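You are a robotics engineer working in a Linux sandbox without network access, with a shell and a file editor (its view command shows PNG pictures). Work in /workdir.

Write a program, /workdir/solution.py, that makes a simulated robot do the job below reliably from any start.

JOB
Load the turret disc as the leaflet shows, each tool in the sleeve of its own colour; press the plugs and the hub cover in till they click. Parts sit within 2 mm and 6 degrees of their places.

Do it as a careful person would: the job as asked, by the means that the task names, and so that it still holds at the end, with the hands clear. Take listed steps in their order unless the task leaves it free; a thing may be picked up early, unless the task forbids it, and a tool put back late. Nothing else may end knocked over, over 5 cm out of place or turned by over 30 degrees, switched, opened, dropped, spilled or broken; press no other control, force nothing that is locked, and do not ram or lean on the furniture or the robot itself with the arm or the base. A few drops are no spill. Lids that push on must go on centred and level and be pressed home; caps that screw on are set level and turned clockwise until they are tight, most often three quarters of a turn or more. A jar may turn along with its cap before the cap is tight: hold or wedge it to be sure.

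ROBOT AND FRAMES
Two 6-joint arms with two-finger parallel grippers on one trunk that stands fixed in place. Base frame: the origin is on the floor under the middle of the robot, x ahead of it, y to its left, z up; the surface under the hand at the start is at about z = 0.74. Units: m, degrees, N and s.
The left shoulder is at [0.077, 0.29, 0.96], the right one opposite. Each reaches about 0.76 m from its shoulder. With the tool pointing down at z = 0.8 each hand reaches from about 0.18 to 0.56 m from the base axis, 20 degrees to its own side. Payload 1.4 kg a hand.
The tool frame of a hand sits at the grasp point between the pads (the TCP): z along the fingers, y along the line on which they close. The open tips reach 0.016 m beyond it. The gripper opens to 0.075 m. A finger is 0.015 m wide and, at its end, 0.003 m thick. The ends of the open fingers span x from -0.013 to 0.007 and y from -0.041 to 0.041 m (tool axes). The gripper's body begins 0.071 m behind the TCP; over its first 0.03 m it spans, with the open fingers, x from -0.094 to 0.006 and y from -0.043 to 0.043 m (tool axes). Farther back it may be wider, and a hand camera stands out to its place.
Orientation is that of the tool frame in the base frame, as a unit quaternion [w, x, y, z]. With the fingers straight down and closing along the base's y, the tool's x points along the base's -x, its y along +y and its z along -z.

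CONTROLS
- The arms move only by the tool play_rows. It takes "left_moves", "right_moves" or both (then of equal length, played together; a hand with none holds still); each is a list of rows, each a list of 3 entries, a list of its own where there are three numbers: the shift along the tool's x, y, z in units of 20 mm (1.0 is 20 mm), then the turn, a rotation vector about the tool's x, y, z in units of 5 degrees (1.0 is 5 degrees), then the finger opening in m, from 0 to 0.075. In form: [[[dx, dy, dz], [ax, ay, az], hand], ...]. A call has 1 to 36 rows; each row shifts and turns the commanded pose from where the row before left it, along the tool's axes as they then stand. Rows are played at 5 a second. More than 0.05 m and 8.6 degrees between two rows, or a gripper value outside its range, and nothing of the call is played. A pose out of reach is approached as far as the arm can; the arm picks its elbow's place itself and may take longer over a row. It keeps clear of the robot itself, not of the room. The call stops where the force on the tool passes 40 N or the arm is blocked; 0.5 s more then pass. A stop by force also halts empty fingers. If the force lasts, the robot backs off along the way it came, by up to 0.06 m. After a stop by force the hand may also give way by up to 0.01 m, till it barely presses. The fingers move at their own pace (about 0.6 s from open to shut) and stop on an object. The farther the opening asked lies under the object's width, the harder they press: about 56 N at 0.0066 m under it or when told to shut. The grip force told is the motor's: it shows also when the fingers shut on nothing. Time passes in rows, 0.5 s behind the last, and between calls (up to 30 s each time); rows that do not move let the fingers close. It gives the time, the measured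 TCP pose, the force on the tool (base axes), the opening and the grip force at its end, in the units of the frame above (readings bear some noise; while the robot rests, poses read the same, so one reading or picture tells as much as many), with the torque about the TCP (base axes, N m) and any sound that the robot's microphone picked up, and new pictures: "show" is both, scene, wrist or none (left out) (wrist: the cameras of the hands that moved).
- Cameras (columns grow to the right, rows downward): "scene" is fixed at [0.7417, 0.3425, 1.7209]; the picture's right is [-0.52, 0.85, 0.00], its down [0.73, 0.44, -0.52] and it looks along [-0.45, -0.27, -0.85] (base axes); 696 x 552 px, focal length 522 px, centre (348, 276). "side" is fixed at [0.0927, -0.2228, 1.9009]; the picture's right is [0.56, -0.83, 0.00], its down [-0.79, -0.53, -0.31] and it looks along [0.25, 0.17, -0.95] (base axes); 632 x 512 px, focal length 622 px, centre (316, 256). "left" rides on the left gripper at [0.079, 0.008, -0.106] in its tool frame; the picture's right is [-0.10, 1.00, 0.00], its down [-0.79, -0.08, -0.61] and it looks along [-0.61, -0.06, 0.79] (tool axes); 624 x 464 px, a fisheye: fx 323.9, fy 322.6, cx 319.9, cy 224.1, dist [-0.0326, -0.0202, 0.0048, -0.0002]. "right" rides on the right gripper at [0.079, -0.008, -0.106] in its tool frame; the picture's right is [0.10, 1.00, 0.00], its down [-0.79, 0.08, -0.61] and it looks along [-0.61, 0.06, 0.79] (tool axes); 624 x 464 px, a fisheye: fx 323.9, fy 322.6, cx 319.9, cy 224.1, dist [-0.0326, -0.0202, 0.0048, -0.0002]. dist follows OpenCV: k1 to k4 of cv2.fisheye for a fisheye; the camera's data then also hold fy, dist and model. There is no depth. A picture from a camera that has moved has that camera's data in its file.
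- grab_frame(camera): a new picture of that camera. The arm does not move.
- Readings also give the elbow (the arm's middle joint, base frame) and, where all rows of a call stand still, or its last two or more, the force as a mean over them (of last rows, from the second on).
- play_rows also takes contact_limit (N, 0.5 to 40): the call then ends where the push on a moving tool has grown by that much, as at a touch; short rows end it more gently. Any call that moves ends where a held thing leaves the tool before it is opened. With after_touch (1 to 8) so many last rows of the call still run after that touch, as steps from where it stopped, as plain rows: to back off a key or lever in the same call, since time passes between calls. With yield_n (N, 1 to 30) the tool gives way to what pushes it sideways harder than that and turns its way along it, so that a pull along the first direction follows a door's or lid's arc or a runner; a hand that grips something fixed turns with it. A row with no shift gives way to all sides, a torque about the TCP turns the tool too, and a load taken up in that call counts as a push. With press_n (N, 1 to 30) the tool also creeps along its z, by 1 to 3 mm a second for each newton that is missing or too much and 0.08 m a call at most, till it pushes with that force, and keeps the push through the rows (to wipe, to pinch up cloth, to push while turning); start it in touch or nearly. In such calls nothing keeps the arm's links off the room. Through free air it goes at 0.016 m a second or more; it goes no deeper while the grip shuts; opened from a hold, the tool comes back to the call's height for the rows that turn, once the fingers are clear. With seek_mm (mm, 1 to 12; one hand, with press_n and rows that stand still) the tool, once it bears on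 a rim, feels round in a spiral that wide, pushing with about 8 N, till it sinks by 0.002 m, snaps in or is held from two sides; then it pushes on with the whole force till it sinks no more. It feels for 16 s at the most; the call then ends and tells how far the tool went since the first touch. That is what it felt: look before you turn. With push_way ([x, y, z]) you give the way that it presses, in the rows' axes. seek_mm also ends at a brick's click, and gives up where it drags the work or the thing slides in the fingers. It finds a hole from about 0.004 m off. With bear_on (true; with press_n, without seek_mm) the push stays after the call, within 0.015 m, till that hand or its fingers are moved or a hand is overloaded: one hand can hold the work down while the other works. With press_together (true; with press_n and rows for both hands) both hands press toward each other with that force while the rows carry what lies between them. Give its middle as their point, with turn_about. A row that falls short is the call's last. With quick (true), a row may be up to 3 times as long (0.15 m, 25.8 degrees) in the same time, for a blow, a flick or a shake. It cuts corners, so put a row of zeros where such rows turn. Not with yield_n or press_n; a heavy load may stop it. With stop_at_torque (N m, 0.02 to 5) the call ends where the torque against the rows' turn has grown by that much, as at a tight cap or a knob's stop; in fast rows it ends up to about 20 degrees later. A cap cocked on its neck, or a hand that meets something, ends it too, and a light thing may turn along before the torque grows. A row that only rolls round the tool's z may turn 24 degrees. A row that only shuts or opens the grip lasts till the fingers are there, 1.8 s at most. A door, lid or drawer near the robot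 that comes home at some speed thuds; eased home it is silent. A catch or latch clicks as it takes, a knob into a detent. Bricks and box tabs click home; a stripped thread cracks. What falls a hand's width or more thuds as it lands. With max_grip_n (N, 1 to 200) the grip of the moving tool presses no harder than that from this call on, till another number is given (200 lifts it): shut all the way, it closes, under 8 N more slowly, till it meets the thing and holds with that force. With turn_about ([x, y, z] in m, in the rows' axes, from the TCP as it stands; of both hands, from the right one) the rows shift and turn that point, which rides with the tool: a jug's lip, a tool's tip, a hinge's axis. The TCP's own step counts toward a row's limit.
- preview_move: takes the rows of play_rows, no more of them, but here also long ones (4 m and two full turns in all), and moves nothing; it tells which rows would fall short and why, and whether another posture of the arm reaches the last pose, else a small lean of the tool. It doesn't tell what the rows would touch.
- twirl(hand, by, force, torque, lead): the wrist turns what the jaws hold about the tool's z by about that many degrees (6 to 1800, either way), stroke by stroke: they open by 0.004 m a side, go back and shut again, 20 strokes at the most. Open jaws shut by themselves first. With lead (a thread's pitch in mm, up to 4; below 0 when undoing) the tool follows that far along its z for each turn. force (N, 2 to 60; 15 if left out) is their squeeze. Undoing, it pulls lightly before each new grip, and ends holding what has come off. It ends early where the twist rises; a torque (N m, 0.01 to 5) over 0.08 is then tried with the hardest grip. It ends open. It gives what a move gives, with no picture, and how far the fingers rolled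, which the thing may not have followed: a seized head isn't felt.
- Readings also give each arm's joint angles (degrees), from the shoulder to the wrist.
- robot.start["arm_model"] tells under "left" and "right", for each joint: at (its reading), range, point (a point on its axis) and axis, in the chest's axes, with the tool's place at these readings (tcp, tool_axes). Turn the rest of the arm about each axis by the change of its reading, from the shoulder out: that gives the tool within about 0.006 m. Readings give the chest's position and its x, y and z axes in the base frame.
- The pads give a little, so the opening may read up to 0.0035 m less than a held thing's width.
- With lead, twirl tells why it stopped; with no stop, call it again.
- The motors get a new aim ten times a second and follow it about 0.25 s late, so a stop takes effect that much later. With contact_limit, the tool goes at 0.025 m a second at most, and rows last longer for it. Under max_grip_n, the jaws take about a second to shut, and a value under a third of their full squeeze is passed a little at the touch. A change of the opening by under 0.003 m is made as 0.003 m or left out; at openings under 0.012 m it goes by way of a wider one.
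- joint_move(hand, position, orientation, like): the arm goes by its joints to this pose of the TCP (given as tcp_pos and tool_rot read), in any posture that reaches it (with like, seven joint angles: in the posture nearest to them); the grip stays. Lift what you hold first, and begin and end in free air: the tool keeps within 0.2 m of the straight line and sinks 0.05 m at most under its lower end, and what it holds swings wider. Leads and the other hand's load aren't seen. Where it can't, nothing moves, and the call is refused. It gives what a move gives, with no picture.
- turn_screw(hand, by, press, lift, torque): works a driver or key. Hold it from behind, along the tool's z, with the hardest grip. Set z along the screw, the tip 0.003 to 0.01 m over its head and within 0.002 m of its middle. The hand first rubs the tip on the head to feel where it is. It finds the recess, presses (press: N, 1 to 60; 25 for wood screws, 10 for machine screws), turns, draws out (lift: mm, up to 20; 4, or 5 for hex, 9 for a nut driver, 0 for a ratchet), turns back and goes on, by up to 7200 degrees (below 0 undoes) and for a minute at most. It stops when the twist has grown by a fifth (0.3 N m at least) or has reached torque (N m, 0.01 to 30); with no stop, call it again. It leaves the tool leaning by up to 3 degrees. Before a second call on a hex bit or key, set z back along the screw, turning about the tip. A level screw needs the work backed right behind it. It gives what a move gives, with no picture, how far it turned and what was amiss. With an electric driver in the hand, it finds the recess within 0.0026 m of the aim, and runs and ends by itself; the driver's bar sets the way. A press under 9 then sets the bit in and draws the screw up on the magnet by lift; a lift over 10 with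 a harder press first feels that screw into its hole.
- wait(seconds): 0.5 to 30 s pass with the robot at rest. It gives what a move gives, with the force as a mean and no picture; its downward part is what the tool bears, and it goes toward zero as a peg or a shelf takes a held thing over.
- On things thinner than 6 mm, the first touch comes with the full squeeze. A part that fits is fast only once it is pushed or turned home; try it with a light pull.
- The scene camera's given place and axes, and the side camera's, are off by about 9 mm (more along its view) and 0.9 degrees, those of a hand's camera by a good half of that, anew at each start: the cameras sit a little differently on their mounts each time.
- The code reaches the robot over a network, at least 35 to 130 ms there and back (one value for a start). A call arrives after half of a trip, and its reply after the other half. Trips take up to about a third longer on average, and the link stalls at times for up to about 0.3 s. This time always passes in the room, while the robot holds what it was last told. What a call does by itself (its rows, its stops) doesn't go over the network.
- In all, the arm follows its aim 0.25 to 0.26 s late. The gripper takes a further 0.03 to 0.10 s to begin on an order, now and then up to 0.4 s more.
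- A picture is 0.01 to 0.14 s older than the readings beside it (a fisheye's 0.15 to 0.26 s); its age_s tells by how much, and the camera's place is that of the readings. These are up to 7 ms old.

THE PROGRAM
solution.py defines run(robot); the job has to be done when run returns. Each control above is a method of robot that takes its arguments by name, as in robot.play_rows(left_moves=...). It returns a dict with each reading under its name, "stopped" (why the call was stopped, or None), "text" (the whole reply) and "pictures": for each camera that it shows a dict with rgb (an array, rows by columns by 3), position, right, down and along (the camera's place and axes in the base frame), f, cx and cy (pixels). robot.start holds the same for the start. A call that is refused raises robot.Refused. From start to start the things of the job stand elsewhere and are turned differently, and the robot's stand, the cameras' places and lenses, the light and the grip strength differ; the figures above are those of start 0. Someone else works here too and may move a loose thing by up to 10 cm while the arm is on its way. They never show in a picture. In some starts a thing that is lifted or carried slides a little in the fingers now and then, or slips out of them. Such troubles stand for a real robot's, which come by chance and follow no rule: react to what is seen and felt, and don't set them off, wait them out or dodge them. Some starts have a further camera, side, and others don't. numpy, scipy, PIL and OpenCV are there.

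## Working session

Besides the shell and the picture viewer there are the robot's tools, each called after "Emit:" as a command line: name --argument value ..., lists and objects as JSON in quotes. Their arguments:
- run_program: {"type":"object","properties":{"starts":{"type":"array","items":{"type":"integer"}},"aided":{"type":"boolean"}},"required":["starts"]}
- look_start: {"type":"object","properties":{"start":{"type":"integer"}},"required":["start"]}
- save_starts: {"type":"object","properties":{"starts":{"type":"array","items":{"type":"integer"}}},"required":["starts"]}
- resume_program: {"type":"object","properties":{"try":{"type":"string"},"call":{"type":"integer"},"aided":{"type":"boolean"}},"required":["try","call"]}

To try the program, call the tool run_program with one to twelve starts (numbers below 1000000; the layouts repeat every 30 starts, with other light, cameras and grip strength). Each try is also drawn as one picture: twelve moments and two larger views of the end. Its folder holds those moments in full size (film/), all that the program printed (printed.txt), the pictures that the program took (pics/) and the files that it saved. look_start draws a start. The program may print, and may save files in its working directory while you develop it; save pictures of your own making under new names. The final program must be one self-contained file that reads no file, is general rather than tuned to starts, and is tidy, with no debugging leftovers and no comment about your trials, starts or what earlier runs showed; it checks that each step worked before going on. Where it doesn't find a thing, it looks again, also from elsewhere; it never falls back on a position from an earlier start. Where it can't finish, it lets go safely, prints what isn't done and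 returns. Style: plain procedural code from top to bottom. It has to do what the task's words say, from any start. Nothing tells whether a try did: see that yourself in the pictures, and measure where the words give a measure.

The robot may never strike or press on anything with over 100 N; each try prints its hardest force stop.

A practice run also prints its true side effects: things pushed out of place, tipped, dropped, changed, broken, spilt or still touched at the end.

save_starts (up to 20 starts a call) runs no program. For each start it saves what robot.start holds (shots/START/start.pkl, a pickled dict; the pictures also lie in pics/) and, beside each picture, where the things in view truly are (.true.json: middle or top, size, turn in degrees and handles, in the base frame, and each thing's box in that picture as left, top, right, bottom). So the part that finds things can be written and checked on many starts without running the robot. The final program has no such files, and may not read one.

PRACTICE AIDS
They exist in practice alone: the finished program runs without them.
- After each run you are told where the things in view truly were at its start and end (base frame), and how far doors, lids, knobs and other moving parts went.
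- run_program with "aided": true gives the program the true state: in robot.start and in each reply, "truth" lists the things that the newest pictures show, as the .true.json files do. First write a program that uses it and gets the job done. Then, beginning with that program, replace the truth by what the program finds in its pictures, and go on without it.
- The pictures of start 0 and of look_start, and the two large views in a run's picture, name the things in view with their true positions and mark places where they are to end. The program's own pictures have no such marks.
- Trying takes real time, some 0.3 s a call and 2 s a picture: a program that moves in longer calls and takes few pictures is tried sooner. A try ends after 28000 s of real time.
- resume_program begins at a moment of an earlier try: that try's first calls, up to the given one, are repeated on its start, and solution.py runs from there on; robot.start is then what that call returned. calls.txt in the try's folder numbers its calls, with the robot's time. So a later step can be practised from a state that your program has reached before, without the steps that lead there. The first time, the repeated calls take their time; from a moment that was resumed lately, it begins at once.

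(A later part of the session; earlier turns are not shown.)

```bash
cd /workdir && ls && wc -l src/*.py && cat build.sh && cat stub.py stub_drill.py
```

```text
__pycache__
build.sh
cal.pkl
calv.pkl
dev.py
dfit.py
ds
ds2
e1.py
e2.py
e3.py
e4.py
exp.py
exp2.py
fixes.pkl
kin.py
lay
lg.sh
lib.py
meas.py
mkds.py
mksearch.py
mont.py
oldcal.py
ov.sh
pc.py
pics
plot.py
pv.py
rb.py
rp.py
runs
sh.py
shapefit.py
shots
solution.py
src
start0
stiff.py
stub.py
stub_drill.py
sub.py
t1.py
t10.py
t11.py
t12.py
t13.py
t14.py
t15.py
t16.py
t17.py
t18.py
t19.py
t2.py
t20.py
t21.py
t22.py
t23.py
t24.py
t25.py
t26.py
t27.py
t28.py
t3.py
t30.py
t31.py
t32.py
t33.py
t34.py
t35.py
t36.py
t37.py
t38.py
t39.py
t4.py
t40.py
t41.py
t42.py
t43.py
t44.py
t45.py
t46.py
t47.py
t48.py
t49.py
t5.py
t50.py
t51.py
t52.py
t53.py
t54.py
t55.py
t56.py
t57.py
t58.py
t59.py
t6.py
t60.py
t61.py
t62.py
t63.py
t64.py
t65.py
t66.py
t67.py
t68.py
t69.py
t7.py
t70.py
t71.py
t8.py
t9.py
v
vis.py
   130 src/a_math.py
   172 src/b_arm.py
   155 src/c_shapes.py
   198 src/d_vision.py
    85 src/e_calib.py
    66 src/e_room.py
   246 src/f_find.py
    53 src/g_survey.py
   218 src/h_plan.py
   103 src/i_move.py
   179 src/j_look.py
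   245 src/k_handle.py
   136 src/l_job.py
  1986 total
#!/bin/bash
# concatenates the production pieces
cd /workdir
{ [ -f src/head.txt ] && cat src/head.txt; cat src/[a-z]_*.py; } | grep -v '#dev$' > ${1:-solution.py}
python -c "import ast,sys; ast.parse(open('${1:-solution.py}').read())" && wc -l ${1:-solution.py}
import sys; sys.path.insert(0,'/workdir')
import dev
def run(robot): dev.live(robot)
import sys; sys.path.insert(0,'/workdir')
import dev
def run(robot): dev.live(robot,drops=0.85)
```

```bash
cd /workdir && cat src/a_math.py src/b_arm.py
```

```text
import numpy as np
import cv2
from scipy.ndimage import gaussian_filter, gaussian_filter1d, maximum_filter
from scipy.optimize import least_squares
from scipy.spatial import ConvexHull
from scipy.spatial.transform import Rotation

DEG = np.pi / 180
HANDS = ("left", "right")
UP = np.array([0.0, 0.0, 1.0])
DOWN = np.diag([-1.0, 1.0, -1.0, 1.0])


# ---------------------------------------------------------------- poses (4 x 4 matrices, or stacks of them)

def unit(v):
    return v / (np.linalg.norm(v, axis=-1, keepdims=True) + 1e-12)


def pose(place=(0, 0, 0), turn=np.eye(3)):
    place, turn = np.asarray(place, float), np.asarray(turn, float)
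    out = np.zeros(np.broadcast_shapes(place.shape[:-1], turn.shape[:-2]) + (4, 4))
    out[..., :3, :3], out[..., :3, 3], out[..., 3, 3] = turn, place, 1
    return out


def spin(axis, angle):
    """A turn about the x, y or z axis (0, 1, 2)."""
    i, j = (axis + 1) % 3, (axis + 2) % 3
    out = np.zeros(np.shape(angle) + (4, 4)) + np.eye(4)
    out[..., i, i] = out[..., j, j] = np.cos(angle)
    out[..., j, i], out[..., i, j] = np.sin(angle), -np.sin(angle)
    return out


def inverse(t):
    back = np.swapaxes(t[..., :3, :3], -1, -2)
    return pose(-(back @ t[..., :3, 3:])[..., 0], back)


def carry(t, points):
    return np.asarray(points) @ np.swapaxes(t[..., :3, :3], -1, -2) + (t[..., None, :3, 3] if t.ndim > 2 else t[:3, 3])


def from_six(v):
    return pose(v[..., :3], Rotation.from_rotvec(v[..., 3:]).as_matrix())


def to_six(t):
    return np.concatenate([t[..., :3, 3], Rotation.from_matrix(t[..., :3, :3]).as_rotvec()], -1)


def raised(t, height):
    return pose(np.multiply.outer(height, UP)) @ t


def wrapped(angle):
    return (angle + np.pi) % (2 * np.pi) - np.pi


def heading(t):
    return np.arctan2(t[..., 1, 0], t[..., 0, 0])


def slant(t):
    return np.arccos(np.clip(t[..., 2, 2], -1, 1))


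def distance(a, b):
    """How far apart two poses are, seen from above."""
    return np.linalg.norm((a - b)[:2, 3])


def ring(count, first=0.0):
    angle = first + np.arange(count) * 2 * np.pi / count
    return np.stack([np.cos(angle), np.sin(angle), 0 * angle], 1)


# ---------------------------------------------------------------- arm kinematics

# How near to straight the elbow may be planned, and how near it may be commanded when the arm trails.
STRAIGHTEST, STRAIGHTEST_COMMAND = -60 * DEG, -69 * DEG


def make_arm(start, hand):
    """Link lengths and joint ranges, with the joints counted from upper arm upright and tool down."""
    model, used = start["arm_model"][hand], [0, 1, 3, 4, 5, 6]
    zero = np.array([0, 0, 90, 90, 90, 0]) * DEG
    chest = pose(start["chest position"])
    frame, points, signs = chest, [], []
    for k, j in enumerate(used):
        axis, point = unit(np.array(model["axis"][j])), np.array(model["point"][j])
        points.append(carry(frame, point))
        signs.append(np.sign((frame[:3, :3] @ axis).sum()))
        frame = frame @ pose(point, Rotation.from_rotvec(axis * (zero[k] - model["at"][j] * DEG)).as_matrix()) @ pose(-point)
    wrist = np.array([points[5][0], points[5][1], points[4][2]])
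    links = np.diff([[*points[0][:2], points[1][2]], points[1], points[2], points[3], wrist, carry(frame, model["tcp"])], axis=0)
    limits = np.sort((np.array(model["range"])[used] * DEG - zero[:, None]) * np.array(signs)[:, None], 1)
    commands = limits + [DEG / 2, -DEG / 2]
    limits[2, 0], commands[2, 0] = STRAIGHTEST, STRAIGHTEST_COMMAND
    return dict(hand=hand, base=np.array([*points[0][:2], points[1][2]]), links=links * [1, 0, 1], limits=limits, commands=commands)


def joint_frames(arm, q):
    frames = [pose(arm["base"]) @ spin(2, q[..., 0])]
    for k, axis in enumerate((1, 1, 1, 0)):
        frames.append(frames[-1] @ pose(arm["links"][k]) @ spin(axis, q[..., k + 1]))
    return frames + [frames[-1] @ spin(2, q[..., 5]) @ pose(arm["links"][4]) @ DOWN]


def forward(arm, q):
    return joint_frames(arm, q)[-1]


def joints_for(arm, tool):
    """Joint angles for a tool pose; NaN where the arm is too short."""
    _, upper, fore, drop, grip = arm["links"]
    wrist = tool @ DOWN @ pose(-grip)
    x, y, z = np.moveaxis(wrist[..., :3, 3] - arm["base"], -1, 0)
    yaw = np.arctan2(y, x)
    m = spin(2, -yaw) @ wrist
    pitch = np.arctan2(m[..., 0, 2], m[..., 2, 2])
    out = np.hypot(x, y) - arm["links"][0, 0] - drop[2] * np.sin(pitch)
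    up = z - drop[2] * np.cos(pitch)
    a, b, span = np.linalg.norm(upper), np.linalg.norm(fore), np.hypot(out, up)
    cosine = (a * a + span * span - b * b) / (2 * a * span)
    shoulder = np.arctan2(out, up) - np.arccos(np.where(np.abs(cosine) < 1.002, np.clip(cosine, -1, 1), np.nan))
    forearm = np.arctan2(out - a * np.sin(shoulder), up - a * np.cos(shoulder)) - np.arctan2(fore[0], fore[2])
    return np.stack([yaw, shoulder, forearm - shoulder, wrapped(pitch - forearm), -np.arcsin(np.clip(m[..., 1, 2], -1, 1)),
                     np.arctan2(m[..., 1, 0], m[..., 1, 1])], -1)


# ---------------------------------------------------------------- where a hand truly is

# Per arm: 6 joint offsets, 4 sags (rad per 100 N m), 6 for the camera's mount, 6 for the arm's foot.
TUNE_MEAN = np.r_[np.zeros(6), 0.04, -0.2, 0.8, 1.7, np.zeros(10), -0.65 * DEG, 0]
TUNE_SPREAD = np.r_[np.array([0.8, 0.8, 0.8, 2, 2, 3]) * DEG, 0.08, 0.15, 0.4, 0.8,
                    0.004, 0.004, 0.007, [0.4 * DEG] * 3, 0.001, 0.001, 0.002, 0.4 * DEG, 0.4 * DEG, 0.01 * DEG]
BACKLASH = 0.12 * DEG
STIFFNESS = np.array([80, 80, 80, 10, 10, 10])


def gravity_load(arm, q):
    frames = joint_frames(arm, q)
    at = [f[..., :3, 3] for f in frames]
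    masses = (((at[2] + at[3]) / 2, 1.0, 2), (at[3], 0.5, 3), (at[4], 0.4, 4), ((frames[5] @ [-0.044, 0, -0.1, 1])[..., :3], 0.7, 5))
    return np.stack([sum((np.cross(centre - at[j], -9.81 * kg * UP) * frames[j][..., :3, axis]).sum(-1)
                         for centre, kg, link in masses if link >= j) for j, axis in ((1, 1), (2, 1), (3, 1), (4, 0))], -1)


def joint_error(arm, q, slack, tune):
    error = tune[:6] + 0 * q
    error[..., 1:5] += gravity_load(arm, q) * tune[6:10] / 100
    error[..., 0] -= BACKLASH * slack
    return error


def foot_error(arm, tune):
    return pose(arm["base"]) @ from_six(tune[16:]) @ pose(-arm["base"])


def modelled_tool(arm, q, slack, tune):
    return foot_error(arm, tune) @ forward(arm, q + joint_error(arm, q, slack, tune))


def camera_mount(arm, tune):
    return arm["mount"] @ from_six(tune[10:16])


def tool_now(arm):
    return arm["nudge"] @ modelled_tool(arm, arm["joints"], arm["slack"], arm["tune"])


def readings_for(arm, tool):
    """The joint readings at which the tool truly has this pose."""
    q = joints_for(arm, inverse(arm["nudge"] @ foot_error(arm, arm["tune"])) @ tool)
    return q - joint_error(arm, q, arm["slack"], arm["tune"])


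def joint_room(arm, q):
    room = np.minimum(q - arm["limits"][:, 0], arm["limits"][:, 1] - q).min(-1)
    return np.where(np.isnan(room), -1.0, room)


def push_offsets(arm, q, point):
    """How far each joint must be commanded past its angle for each newton of downward push at a point."""
    frames = joint_frames(arm, q)
    axes = [(frames[min(k, 4)][:3, axis], frames[min(k, 4)][:3, 3]) for k, axis in enumerate((2, 1, 1, 1, 0, 2))]
    return np.array([-np.cross(axis, point - pivot)[2] for axis, pivot in axes]) / STIFFNESS


def tool_pose(place, facing, lean):
    """A tool pose whose fingers point down and, by lean, toward the compass direction facing."""
    return pose(place) @ spin(2, facing) @ spin(1, -np.asarray(lean)) @ DOWN


def told_camera(picture):
    axes = np.stack([picture["right"], picture["down"], picture["along"]], 1)
    return pose(picture["position"], Rotation.from_matrix(axes).as_matrix())


def told_tool(reply, hand):
    return pose(reply[hand + "_tcp_pos"], Rotation.from_quat(np.roll(reply[hand + "_tool_rot"], -1)).as_matrix())


def take_readings(arm, reply):
    hand = arm["hand"]
    told = told_tool(reply, hand)
    if hand in reply["pictures"]:
        camera = told_camera(reply["pictures"][hand])
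        arm["pictures"] += 1
        arm["mount"] = arm["mount"] @ from_six(to_six(inverse(told @ arm["mount"]) @ camera) / arm["pictures"])
        told = camera @ inverse(arm["mount"])
    q = joints_for(arm, told)
    arm["slack"] = np.clip(arm["slack"] + (q[0] - arm["joints"][0]) / BACKLASH, -1, 1)
    arm.update(joints=q, width=reply[hand + "_width"])


def start_arm(start, hand):
    arm, told = make_arm(start, hand), told_tool(start, hand)
    arm.update(side=1 if hand == "left" else -1, tune=TUNE_MEAN.copy(), nudge=np.eye(4), joints=joints_for(arm, told), trail=np.zeros(6),
               command=joints_for(arm, told), parked=True, slack=0.0, opening=min(start[hand + "_width"], 0.075), held=None, pictures=0, fixes=[], finger_fixes=[], barred=[],
               mount=inverse(told) @ told_camera(start["pictures"][hand]))
    take_readings(arm, start)
    return arm


# ---------------------------------------------------------------- moving

class Dropped(Exception):
    """The held part has left the hand, or has caught on something and must be let go."""


def rows_along(arm, path, opening):
    tools = forward(arm, np.concatenate([arm["command"][None], path]))
    steps = to_six(inverse(tools[:-1]) @ tools[1:])
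    return {arm["hand"] + "_moves": [[(s[:3] / 0.02).tolist(), (s[3:] / (5 * DEG)).tolist(), float(opening)] for s in steps]}


def come_to_rest(job, arm, reply):
    """After a call was cut short, makes the pose that the hand has got to its commanded pose."""
    hand = arm["hand"]
    arm["command"], arm["trail"] = arm["joints"], np.zeros(6)
    try:
        job["robot"].joint_move(hand=hand, position=reply[hand + "_tcp_pos"], orientation=reply[hand + "_tool_rot"],
                                like=reply[hand + "_joint angles"])
    except job["robot"].Refused:
        job["robot"].wait(seconds=0.5)


def play(job, arm, path, picture=False):
    """Commands these joint angles, one set a row, and returns the last reply, with "short" set if the arm did not get through.

    Raises Dropped if the hand has lost its load."""
    path = np.array(list(path) + [path[-1]] * 2 * picture)
    while len(path):
        batch, path = path[:36], path[36:]
        reply = job["robot"].play_rows(**rows_along(arm, batch, arm["opening"]), show="wrist" if picture and not len(path) else "none")
        for each in job["arms"]:
            take_readings(each, reply)
        job["clicked"] |= any(line.startswith("heard") and ("snap" in line or "click" in line) for line in reply["text"].split("\n"))
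        arm["command"] = batch[-1]
        note_reply(job, arm, reply)  #dev
        reply["short"] = bool(reply["stopped"]) or "out of reach" in reply["text"]
        if reply["short"]:
            come_to_rest(job, arm, reply)
        if arm["held"] and (arm["width"] < arm["held_width"] / 2 or "left the tool" in reply["text"]):
            raise Dropped
        if reply["short"]:
            return dict(play(job, arm, [arm["command"]], True), stopped=reply["stopped"], short=True) if picture else reply
    return reply


def joint_path(arm, stops, pace=1.0):
    """Joint angles along straight lines through the stops, eased in and out and spaced to suit the rows."""
    fine = np.concatenate([stops[:1]] + [np.linspace(a, b, 40)[1:] for a, b in zip(stops[:-1], stops[1:])])
    tools = forward(arm, fine)
    steps = to_six(inverse(tools[:-1]) @ tools[1:])
    rows = np.maximum(np.linalg.norm(steps[:, :3], axis=1) / 0.04, np.linalg.norm(steps[:, 3:], axis=1) / (7.5 * DEG)) / pace
    rows = np.maximum(rows, np.abs(np.diff(fine[:, 1:4], axis=0)).max(1) / (5.5 * DEG))
    rows = np.r_[0, np.cumsum(rows + 1e-9)]
    count = int(np.ceil(rows[-1])) + 2
    speed = np.minimum(np.minimum(np.arange(1, count + 1), np.arange(count, 0, -1)) / 2.5, 1)
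    speed = speed if speed.sum() >= rows[-1] else np.insert(speed, count // 2, 1)
    return np.stack([np.interp(np.cumsum(speed) / speed.sum() * rows[-1], rows, joint) for joint in fine.T], 1)


def set_opening(job, arm, opening, picture=False):
    arm["opening"] = min(opening, 0.075)
    return play(job, arm, [arm["command"]], picture)


def swing(job, arm, stops, picture=False, pace=1.0):
    """Moves through these joint angles, leaving out those that the arm cannot take."""
    stops = [np.clip(q, *arm["commands"].T) for q in stops if not np.isnan(q).any()]
    return play(job, arm, joint_path(arm, np.array([arm["command"], *stops]), pace), picture)


def round_foot(arm, azimuth, radius, height, turn, lean):
    """A tool pose given about the arm's foot, with the angles in degrees toward the arm's own side."""
    azimuth = arm["side"] * azimuth * DEG
    return tool_pose([*(arm["base"] + radius * ring(1, azimuth)[0])[:2], height], azimuth + arm["side"] * turn * DEG, lean * DEG)
```

```bash
cd /workdir && cat src/c_shapes.py src/d_vision.py
```

```text
# ---------------------------------------------------------------- shapes (sizes in mm, origin at the foot)

TABLE = 0.74
# Red, green and blue once the wood is balanced, then the spreads of saturation, hue and brightness.
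PALETTE = dict(any=(95, 90, 82, 0, 0.35, 0.8), wood=(128, 104, 75, 0.12, 0.025, 0.4), grey=(118, 119, 120, 0, 0.025, 0.25),
               steel=(86, 81, 69, 1.0, 0.09, 0.45), dark=(45, 44, 43, 0, 0.045, 0.36), black=(20, 20, 21, 0, 0.06, 0.5),
               red=(140, 50, 44, 0.25, 0.07, 0.4), blue=(48, 84, 155, 0.22, 0.06, 0.4), green=(50, 122, 65, 0.2, 0.05, 0.4),
               white=(165, 162, 156, 0.6, 0.025, 0.28), orange=(155, 78, 29, 0.25, 0.07, 0.4), yellow=(155, 127, 28, 0.22, 0.04, 0.4),
               gold=(130, 100, 36, 0.3, 0.05, 0.45), rack=(70, 105, 77, 0.12, 0.035, 0.35), paper=(168, 165, 158, 0, 0.04, 0.35),
               cream=(140, 133, 120, 0.6, 0.025, 0.33))
COLOURS = tuple(PALETTE)
LABELS = ("red", "blue", "yellow", "green", "white", "yellow", "orange", "yellow")
STATIONS = pose([0, 0, 0.06]) @ spin(2, np.pi + np.arange(8) * np.pi / 4) @ pose([0.085, 0, 0])
SEAT_HEIGHTS = dict(cover=-0.008, plug=-0.012, holder=-0.036, sleeve=0.008, tool=0.0065)
SHANKS = dict(white=16, orange=20, green=14, red=10, blue=12)
SOCKETS = dict(holder=("holder rack", [(x, y, 6) for x in (-36.3, 36.3) for y in (-74.5, 0, 74.5)]),
               sleeve=("tool rack", [(-29, y, 12) for y in range(-110, 110, 54)]),
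               tool=("tool rack", [(31, y, 4) for y in range(-110, 110, 54)]))


def solid(colour, corners, spacing=3.0):
    """A convex solid: its planes, and short pieces of its edges with the two faces that meet there."""
    hull = ConvexHull(np.array(corners) / 1000)
    facet, corner = np.nonzero(hull.neighbors > np.arange(len(hull.neighbors))[:, None])
    faces = hull.equations[np.stack([facet, hull.neighbors[facet, corner]], 1), :3]
    a, b = (hull.points[hull.simplices[facet, (corner + k) % 3]] for k in (1, 2))
    count = np.maximum(1, np.round(np.linalg.norm(b - a, axis=1) * 1000 / spacing)).astype(int)
    count *= (faces[:, 0] * faces[:, 1]).sum(1) < 0.99999
    edge = np.repeat(np.arange(len(count)), count)
    piece = (b - a)[edge] / count[edge, None]
    middle = (hull.min_bound + hull.max_bound) / 2
    return dict(colour=COLOURS.index(colour), corners=hull.points, planes=np.unique(hull.equations.round(7), axis=0),
                middle=middle, radius=np.linalg.norm(hull.points - middle, axis=1).max(), volume=hull.volume, pieces=piece, faces=faces[edge],
                points=a[edge] + piece * (np.arange(len(edge)) - (np.cumsum(count) - count)[edge] + 0.5)[:, None])


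def turned(colour, *profile, at=(0, 0)):
    """A round solid from pairs of diameter and height."""
    sides = 32 if profile[0][0] > 18 else 16
    return solid(colour, np.concatenate([ring(sides) * across / 2 * (1 + 3.3 / sides ** 2) + [*at, z] for across, z in profile]))


def rod(colour, across, low, high, at=(0, 0)):
    return turned(colour, (across, low), (across, high), at=at)


def prism(colour, outline, low, high, spacing=3.0):
    return solid(colour, [(x, y, z) for x, y, *_ in outline for z in (low, high)], spacing)


def block(colour, x, y, z, spacing=3.0):
    return prism(colour, [(a, b) for a in x for b in y], *z, spacing)


def spot(colour, across, z, at=(0, 0)):
    return rod(colour, across, z - 0.5, z + 0.05, at)


def shape(*solids, unmarked=("any", "steel", "black")):
    """Solids that belong together. The unmarked colours are left out when the shape is searched for."""
    whole = {key: np.concatenate([s[key] for s in solids]) for key in ("corners", "points", "pieces", "faces")}
    middle = (whole["corners"].min(0) + whole["corners"].max(0)) / 2
    return dict(whole, solids=solids, middle=middle, radius=np.linalg.norm(whole["corners"] - middle, axis=1).max(),
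                unmarked=unmarked, area=sum(s["radius"] ** 2 * 2 for s in solids if COLOURS[s["colour"]] not in unmarked),
                balance=np.average([s["middle"] for s in solids], 0, [s["volume"] for s in solids]),
                middles=np.array([s["middle"] for s in solids]), radii=np.array([s["radius"] for s in solids]))


def make_shapes():
    """The shapes of the things on the table, by name."""
    shapes = {}
    places, outline = STATIONS[:, :2, 3] * 1000, ring(8, np.pi / 8) * 127.3
    shapes["disc"] = shape(
        prism("steel", outline, 18, 59.9, 6), prism("grey", outline, 59.5, 60, 6), rod("dark", 150, 0, 18), spot("any", 40.7, 60),
        *[block(colour, (x - 8.6, x + 9.3), (y - 8.4, y + 8.4), (59.5, 60.9)) for colour, (x, y) in zip(LABELS, places * 47 / 85)],
        *[spot("black", 20.2, 60, at) for at in places], *[spot("black", 6, 60, at) for at in places * 1.2],
        unmarked=("any", "steel", "black", "grey", "dark"))
    shapes["table"] = shape(block("wood", (-232, 472), (-650, 650), (-30, 0), 500))
    shapes["platform"] = shape(block("dark", (-200, 165), (-430, 430), (60, 120), 500), *[rod("dark", 100, 120, 260, (60, y)) for y in (-300, 300)])
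    shapes["pointer"] = shape(prism("orange", [(-123, 0), (-149.8, 14.4), (-149.8, -14.4)], 0, 52), block("dark", (-140, -70), (-14, 14), (0, 4)))
    shapes["tool rack"] = shape(block("rack", (-56, 56), (-131, 131), (0, 28), 8),
                                *[spot("any", across, 28, at[:2]) for kind, across in (("sleeve", 26), ("tool", 18)) for at in SOCKETS[kind][1]])
    shapes["holder rack"] = shape(block("rack", (-67.7, 67.7), (-107.7, 107.7), (0, 42), 8),
                                  *[spot("black", 21, 42, at[:2]) for at in SOCKETS["holder"][1]])
    shapes["leaflet"] = shape(solid("paper", [(x + back, y, z) for x, z in ((0, 3), (151, 263)) for y in (-210, 210) for back in (0, 3)], 10))
    shapes["cover"] = shape(rod("dark", 39.5, 0, 8), turned("dark", (54, 8), (54, 20), (50, 22)))
    shapes["plug"] = shape(rod("yellow", 20, 0, 12), rod("yellow", 41.8, 12, 15), turned("yellow", (22, 15), (22, 25.5), (19, 27)))
    shapes["holder"] = shape(
        rod("steel", 20, 0, 36), rod("steel", 5.5, 30, 36, (17, 0)), spot("black", 26, 70),
        prism("dark", [(x, y * side) for x, y in ((21.9, 21.9), (-12.5, 21.9), (-21.9, 12.5)) for side in (1, -1)], 36, 70),
        spot("gold", 6.3, 70, (17, 16.7)), spot("gold", 6.3, 70, (17, -16.7)), unmarked=("steel", "black", "gold"))
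    heads = dict(white=[rod("steel", 16, 58, 63), turned("dark", (25, 63), (27.8, 69.5), (1, 85))],
                 orange=[rod("steel", 20, 58, 62), turned("gold", (27.5, 62), (27.5, 74.5), (24.5, 76))],
                 green=[rod("steel", 14.2, 58, 99)],
                 red=[turned("steel", (10, 58), (10, 79), (1, 85.5))],
                 blue=[rod("steel", 12, 58, 61.5), turned("gold", (11.3, 61.5), (11.3, 104), (1, 107.5))])
    for colour, shank in SHANKS.items():
        shapes[colour + " sleeve"] = shape(rod("steel", 24.6, 0, 26), rod(colour, 31.8, 26, 36), spot("any", shank + 0.5, 36))
        shapes[colour + " tool"] = shape(rod("steel", shank, 0, 44), rod(colour.replace("white", "cream"), shank + 0.2, 44, 58), *heads[colour])
    return shapes


def make_finger(side):
    """A finger in the tool's axes, with its pad at y = 0."""
    tip = [(6.3, 0, 15.8), (6.3, 3.1, 15.8), (-3.8, 0, 15.1), (-3.8, 3.1, 15.1), (-9.6, 0, 10.4)]
    waist = [(6.3, 0, -10.2), (6.3, 7.6, -10.2), (-26.2, 0.35, -10.2), (-26.2, 4, -10.2)]
    root = [(6.3, 0, -58.2), (6.3, 27.4, -58.2), (-88.7, 8.4, -58.2), (-88.7, 25, -58.2)]
    return shape(solid("dark", np.array(tip + waist) * [1, side, 1], 1.5), solid("dark", np.array(waist + root) * [1, side, 1]),
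                 block("dark", (-90, 6.3), (0, 28 * side), (-72, -58), 50))


SHAPES = make_shapes()
FINGERS = {side: make_finger(side) for side in (1, -1)}
PALM = shape(block("dark", (-94, 7), (-48, 48), (-101, -58), 20), rod("dark", 62, -195, -101, (-44, 0)))


def make_thing(name, place):
    return dict(name=name, kind=name.split()[-1], shape=SHAPES[name], pose=place, done=False)


def room_round(disc):
    """What stands fixed: the table that bears the disc, the robot's platform and the disc's pointer."""
    return [make_thing("table", disc), make_thing("platform", pose([0, 0, TABLE])), make_thing("pointer", disc)]


def gripper(tool, width):
    return [dict(name="finger", shape=FINGERS[side], pose=tool @ pose([0, side * width / 2, 0])) for side in (1, -1)] + [
        dict(name="palm", shape=PALM, pose=tool)]


def toward(rays, offsets, radii):
    """For each ray and ball, whether the ray meets it."""
    return rays @ offsets.T > np.where((offsets ** 2).sum(-1) > radii ** 2, np.sqrt(np.abs((offsets ** 2).sum(-1) - radii ** 2)), -9)


def trace(eye, rays, things):
    """For rays from one point: how far they go, the colour they meet and the index of the thing."""
    nearness, colour, owner = np.full(len(rays), 0.1), np.zeros(len(rays), int), np.full(len(rays), -1)
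    middles = np.array([carry(thing["pose"], thing["shape"]["middle"]) for thing in things])
    meets = toward(rays, middles - eye, np.array([thing["shape"]["radius"] for thing in things]))
    for k in np.nonzero(meets.any(0))[0]:
        form, place, chosen = things[k]["shape"], things[k]["pose"], np.nonzero(meets[:, k])[0]
        start, ways = (eye - place[:3, 3]) @ place[:3, :3], rays[chosen] @ place[:3, :3]
        near = toward(ways, form["middles"] - start, form["radii"])
        for j in np.nonzero(near.any(0))[0]:
            planes, index = form["solids"][j]["planes"], chosen[near[:, j]]
            outside = planes[:, :3] @ start + planes[:, 3]
            if outside.max() > 0:
                crossing = -(planes[:, :3] / (outside[:, None] + 1e-12)) @ ways[near[:, j]].T
                enter = crossing[outside > 0].min(0)
                hit = enter > np.maximum(crossing[outside <= 0].max(0), nearness[index])
                nearness[index[hit]], colour[index[hit]], owner[index[hit]] = enter[hit], form["solids"][j]["colour"], k
    return 1 / nearness, colour, owner


# ---------------------------------------------------------------- pictures

def make_lens(picture):
    """A fisheye's figures, with the ray of each pixel."""
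    lens = dict(focal=np.array([picture["f"], picture["fy"]]), centre=np.array([picture["cx"], picture["cy"]]),
                bend=np.r_[picture["dist"][::-1], 1], gain=np.ones(3))
    height, width = picture["rgb"].shape[:2]
    flat = (np.stack(np.meshgrid(np.arange(width), np.arange(height)), -1) - lens["centre"]) / lens["focal"]
    angles = np.linspace(0, 1.45, 300)
    angle = np.interp(np.linalg.norm(flat, axis=2), angles * np.polyval(lens["bend"], angles ** 2), angles)[..., None]
    lens["rays"] = np.concatenate([unit(flat) * np.sin(angle), np.cos(angle)], -1).astype(np.float32)
    lit = cv2.morphologyEx((picture["rgb"].max(2) > 5).astype(np.uint8), cv2.MORPH_CLOSE, np.ones((9, 9)))
    lens["valid"] = cv2.erode(lit, np.ones((9, 9)), borderValue=0)
    return lens


def pixels(view, points):
    lens, local = view["lens"], (points - view["camera"][:3, 3]) @ view["camera"][:3, :3]
    angle = np.minimum(np.arctan2(np.hypot(local[..., 0], local[..., 1]), local[..., 2]), 1.45)[..., None]
    return unit(local[..., :2]) * angle * np.polyval(lens["bend"], angle ** 2) * lens["focal"] + lens["centre"]


def sample(image, at):
    """A picture's values at pixel places given as rows by columns by 2."""
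    return cv2.remap(image, at.astype(np.float32), None, cv2.INTER_LINEAR)


def is_valid(view, at):
    valid = view["lens"]["valid"]
    return valid[np.clip(at[..., 1], 0, valid.shape[0] - 1).astype(int), np.clip(at[..., 0], 0, valid.shape[1] - 1).astype(int)] > 0


def tint(rgb):
    """Two figures for the hue and one for the brightness."""
    logs = np.log(rgb + np.float32(8))
    return np.stack([logs[..., 0] - logs[..., 1], logs[..., 2] - logs[..., 1], (logs[..., 0] + logs[..., 1] + logs[..., 2]) / 3])


TINTS = np.concatenate([tint(np.array(list(PALETTE.values()))[:, :3]), np.array(list(PALETTE.values()))[:, 3:].T]).astype(np.float32)
TRUST = np.array([dict(any=0.4, black=0.4, steel=0.6).get(colour, 1.0) for colour in COLOURS])
TELLING = np.array([dict(any=0, black=0.3, steel=0.3).get(colour, 1.0) for colour in COLOURS])


def likeness(tints, colour):
    """The probability density of tints for a colour (an index, or an array of them)."""
    a, b, bright, saturation, hue, brightness = TINTS[:, colour]
    da, db, noise = tints[0] - a, tints[1] - b, hue ** 2 + 4 * np.exp(-2 * tints[2])
    long = noise + saturation ** 2 * (a * a + b * b)
    miss = (da * da + db * db - (saturation * (da * a + db * b)) ** 2 / long) / noise + ((tints[2] - bright) / brightness) ** 2
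    return (1 + miss / 8) ** -5.5 / (np.sqrt(noise * long) * brightness)


def find_edges(view, things, scene, reach):
    """For pieces of the things' visible outlines: the place, the way across in pixels per m, a weight, and the edges seen near by."""
    eye = view["camera"][:3, 3]
    points = np.concatenate([carry(t["pose"], t["shape"]["points"]) for t in things])
    pieces, faces = (np.concatenate([t["shape"][key] @ t["pose"][:3, :3].T for t in things]) for key in ("pieces", "faces"))
    front = np.einsum("nkc,nc->nk", faces, eye - points) > 0
    keep = (front[:, 0] != front[:, 1]) | (front[:, 0] & ((faces[:, 0] * faces[:, 1]).sum(1) < 0.9))
    keep &= is_valid(view, pixels(view, points))
    points, pieces = points[keep], pieces[keep]
    at, across = pixels(view, points), unit(np.cross(points - eye, pieces))
    along = pixels(view, points + pieces) - at
    normal = unit(along[:, ::-1] * [1, -1])
    scale = ((pixels(view, points + 1e-4 * across) - at) * normal).sum(1)[:, None] / 1e-4 + 1e-6
    rays = points + np.multiply.outer([0, -1.2, 1.2], across / scale) - eye
    far, colour, owner = (x.reshape(3, -1) for x in trace(eye, unit(rays).reshape(-1, 3), things + scene))
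    clear, own = far > np.linalg.norm(rays[0], axis=1) - 0.0007, (owner >= 0) & (owner < len(things))
    keep = clear[0] & (clear | own)[1:].all(0) & (colour[1] != colour[2])
    if not keep.any():
        return None
    at, along, normal, colour = at[keep], along[keep], normal[keep], colour[:, keep, None]
    steps = np.arange(-reach - 3, reach + 3.1, 0.5)
    line = at[:, None] + steps[:, None] * normal[:, None]
    profile = sum(sample(view["rgb"], line + k * unit(along)[:, None]).astype(np.float32) for k in (-1, 0, 1)) * view["lens"]["gain"] / 3
    slope = np.linalg.norm(gaussian_filter1d(profile, 1.5, axis=1, order=1), axis=2)
    tints = tint(gaussian_filter1d(profile, 1.0, axis=1))
    before, after = (likeness(tints, colour[k]) + 0.3 * likeness(tints, 0) for k in (1, 2))
    odds = np.clip(np.log(before / after), -2.5, 2.5)
    change = (odds[:, :-10] + odds[:, 2:-8] - odds[:, 8:-2] - odds[:, 10:]) / 2
    low, peak, high = slope[:, 4:-6], slope[:, 5:-5], slope[:, 6:-4]
    strength = (peak / (1.5 + np.exp(tints[2][:, 5:-5]) / 50)) ** 2
    scores = ((peak >= low) & (peak > high)) * strength / (1 + strength) / (1 + np.exp(1 - change))
    offsets = steps[5:-5] + 0.25 * np.clip((high - low) / np.maximum(2 * peak - low - high, 1e-6), -1, 1)
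    best = np.argsort(-scores, axis=1)[:, :4]
    weights = np.minimum(np.linalg.norm(along, axis=1) / 3, 1.5) * TRUST[colour[1:, :, 0]].min(0)
    return points[keep], (across * scale)[keep], weights, np.take_along_axis(offsets, best, 1), np.take_along_axis(scores, best, 1)


def fit(things, views, scene, spread, reach=6, frame=None, blur=0.7):
    """Moves the things as one body till their outlines lie on the pictures' edges.

    spread: how far they may shift and turn in the frame's axes. Returns the share of the outline that was matched,
    the amount matched, and the pictures' information about those six figures."""
    frame, prior, moved = things[0]["pose"] if frame is None else frame, np.diag(1 / np.square(spread)), np.zeros(6)
    for width in (reach, max(3, 2 * blur), 2 + blur)[:3 if reach > 8 else 2]:
        found = [find_edges(view, things, [t for t in scene + view["hand"] if not any(t is u for u in things)], width) for view in views]
        if not any(found):
            return dict(share=0.0, amount=0.0, information=np.zeros((6, 6)))
        points, across, weights, offsets, scores = (np.concatenate(x) for x in zip(*filter(None, found)))
        across = across @ frame[:3, :3]
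        rows, step = np.concatenate([across, np.cross(carry(inverse(frame), points), across)], 1), np.zeros(6)
        for soft in np.geomspace(width / 1.4, blur, 10):
            near = scores * np.exp(-0.5 * ((offsets - (rows @ step)[:, None]) / soft) ** 2)
            matched = weights * near.sum(1) / (near.sum(1) + 0.15)
            weighted = rows.T * matched / max(soft, 1) ** 2
            step = np.linalg.solve(weighted @ rows + prior, weighted @ ((near * offsets).sum(1) / (near.sum(1) + 1e-9)) - prior @ moved)
        for thing in things:
            thing["pose"] = frame @ from_six(step) @ inverse(frame) @ thing["pose"]
        frame, moved = frame @ from_six(step), moved + step
    return dict(share=matched.sum() / weights.sum(), amount=matched.sum(), information=weighted @ rows)


def support(tints, colour, behind):
    """How much rather the tints are of this colour than of what would show without the thing, from -1 to 1."""
    other = likeness(tints, 0)
    odds = np.clip(np.log((likeness(tints, colour) + 0.1 * other) / (likeness(tints, behind) + 0.5 * other)) / 2, -1, 1)
    return np.where((behind == 0) | (behind == COLOURS.index("paper")), np.minimum(odds, 0.2), odds)


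def agreement(thing, views, scene):
    """How well each of the thing's colours shows where it should be seen (-1 to 1), and the area seen in multiples of its own."""
    totals, areas = np.zeros((2, len(COLOURS)))
    for view in views:
        eye, rim = view["camera"][:3, 3], pixels(view, carry(thing["pose"], thing["shape"]["corners"]))
        low, high = np.maximum(rim.min(0), 0).astype(int), np.maximum(rim.max(0) + 1, 0).astype(int)
        stride = int(1 + np.sqrt(np.prod(high - low)) / 50)
        box = slice(low[1], high[1], stride), slice(low[0], high[0], stride)
        valid = view["lens"]["valid"][box] > 0
        rays = view["lens"]["rays"][box][valid] @ view["camera"][:3, :3].T
        far, colour, owner = trace(eye, rays, [thing])
        behind_far, behind, _ = trace(eye, rays[owner == 0], [t for t in scene + view["hand"] if t is not thing])
        in_front = behind_far > far[owner == 0]
        seen = np.nonzero(owner == 0)[0][in_front]
        weights = (np.minimum(far[seen], 0.3) * stride / view["lens"]["focal"][0]) ** 2
        votes = support(tint(view["rgb"][box][valid][seen] * view["lens"]["gain"]), colour[seen], behind[in_front])
        totals += np.bincount(colour[seen], weights * votes, len(COLOURS))
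        areas += np.bincount(colour[seen], weights, len(COLOURS))
    weights = areas ** 0.35 * TELLING
    return weights @ (totals / (areas + 1e-5)) / (weights.sum() + 0.1 * thing["shape"]["area"] ** 0.35), areas.sum() / thing["shape"]["area"]


def make_chart(views, scene, low, high, cell=0.004):
    """A grid over a part of the table, on which the pictures' evidence is gathered when it is asked for."""
    grid = np.stack(np.meshgrid(*[np.arange(a, b, cell) for a, b in zip(low, high)], [0.0], indexing="ij"), -1)[:, :, 0]
    chart = dict(grid=grid, cell=cell, votes={}, layers={}, views=[])
    for view in views:
        rays = view["lens"]["rays"][::2, ::2]
        far, behind, _ = trace(view["camera"][:3, 3], rays.reshape(-1, 3) @ view["camera"][:3, :3].T, scene + view["hand"])
        far = cv2.erode(far.reshape(rays.shape[:2]).astype(np.float32) * view["lens"]["valid"][::2, ::2], np.ones((3, 3)))
        tints = tint(cv2.blur(view["rgb"], (3, 3))[::2, ::2] * view["lens"]["gain"].astype(np.float32))
        chart["views"].append((view, far, behind.reshape(far.shape).astype(np.uint8), tints))
    return chart


def gather(chart, images, height):
    """The mean of these images, one for each picture, at a height over each cell."""
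    points, total, count = (chart["grid"] + height * UP).astype(np.float32), 0, 0.5
    for (view, far, *_), image in zip(chart["views"], images):
        at, away = pixels(view, points), np.linalg.norm(points - view["camera"][:3, 3], axis=2)
        weights = (sample(far, at / 2) > away - 0.003) * np.minimum(1, 0.3 / away) ** 2
        total, count = total + weights * sample(image, at / 2), count + weights
    return (total / count).astype(np.float32)


def layer(chart, colour, height):
    """The mean evidence for a colour at a height over each cell."""
    if colour not in chart["votes"]:
        chart["votes"][colour] = [support(tints, colour, behind) for *_, behind, tints in chart["views"]]
    if (colour, height) not in chart["layers"]:
        chart["layers"][colour, height] = gather(chart, chart["votes"][colour], height)
    return chart["layers"][colour, height]


def sweep(chart, form, stance, turns, count=30):
    """The likeliest poses for a shape in this stance, from marks just inside and outside its coloured solids."""
    marks = []
    for part in form["solids"]:
        if COLOURS[part["colour"]] not in form["unmarked"]:
            spokes = part["corners"][::max(1, len(part["corners"]) // 16)] - part["middle"]
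            half = np.abs(spokes).max(0)
            inset = np.minimum(0.5, 0.005 / half)
            for factor, weight in ((1 - inset, 1.0), (1 + 1.5 * np.minimum(1, 0.005 / half) * [1, 1, 0], -0.4)):
                marks += [(part["colour"], point, weight) for point in carry(stance, part["middle"] + spokes * factor)]
    scores, size = [], chart["grid"].shape[1::-1]
    for turn in turns:
        total = 0
        for colour, point, weight in marks:
            x, y, z = carry(spin(2, turn), point)
            values = layer(chart, colour, round(z / 0.006) * 0.006)
            moved = cv2.warpAffine(values, np.array([[1, 0, -y / chart["cell"]], [0, 1, -x / chart["cell"]]]), size, borderValue=-0.3)
            total = total + weight * (moved if weight > 0 else np.maximum(moved, 0))
        scores.append(total * 2 / len(marks))
    best, which = np.max(scores, 0), np.argmax(scores, 0)
    peaks = np.argwhere((best == cv2.dilate(best, np.ones((7, 7)))) & (best > 0))
    return [pose(chart["grid"][i, j]) @ spin(2, turns[which[i, j]]) @ stance for i, j in sorted(peaks, key=lambda p: -best[tuple(p)])[:count]]
```

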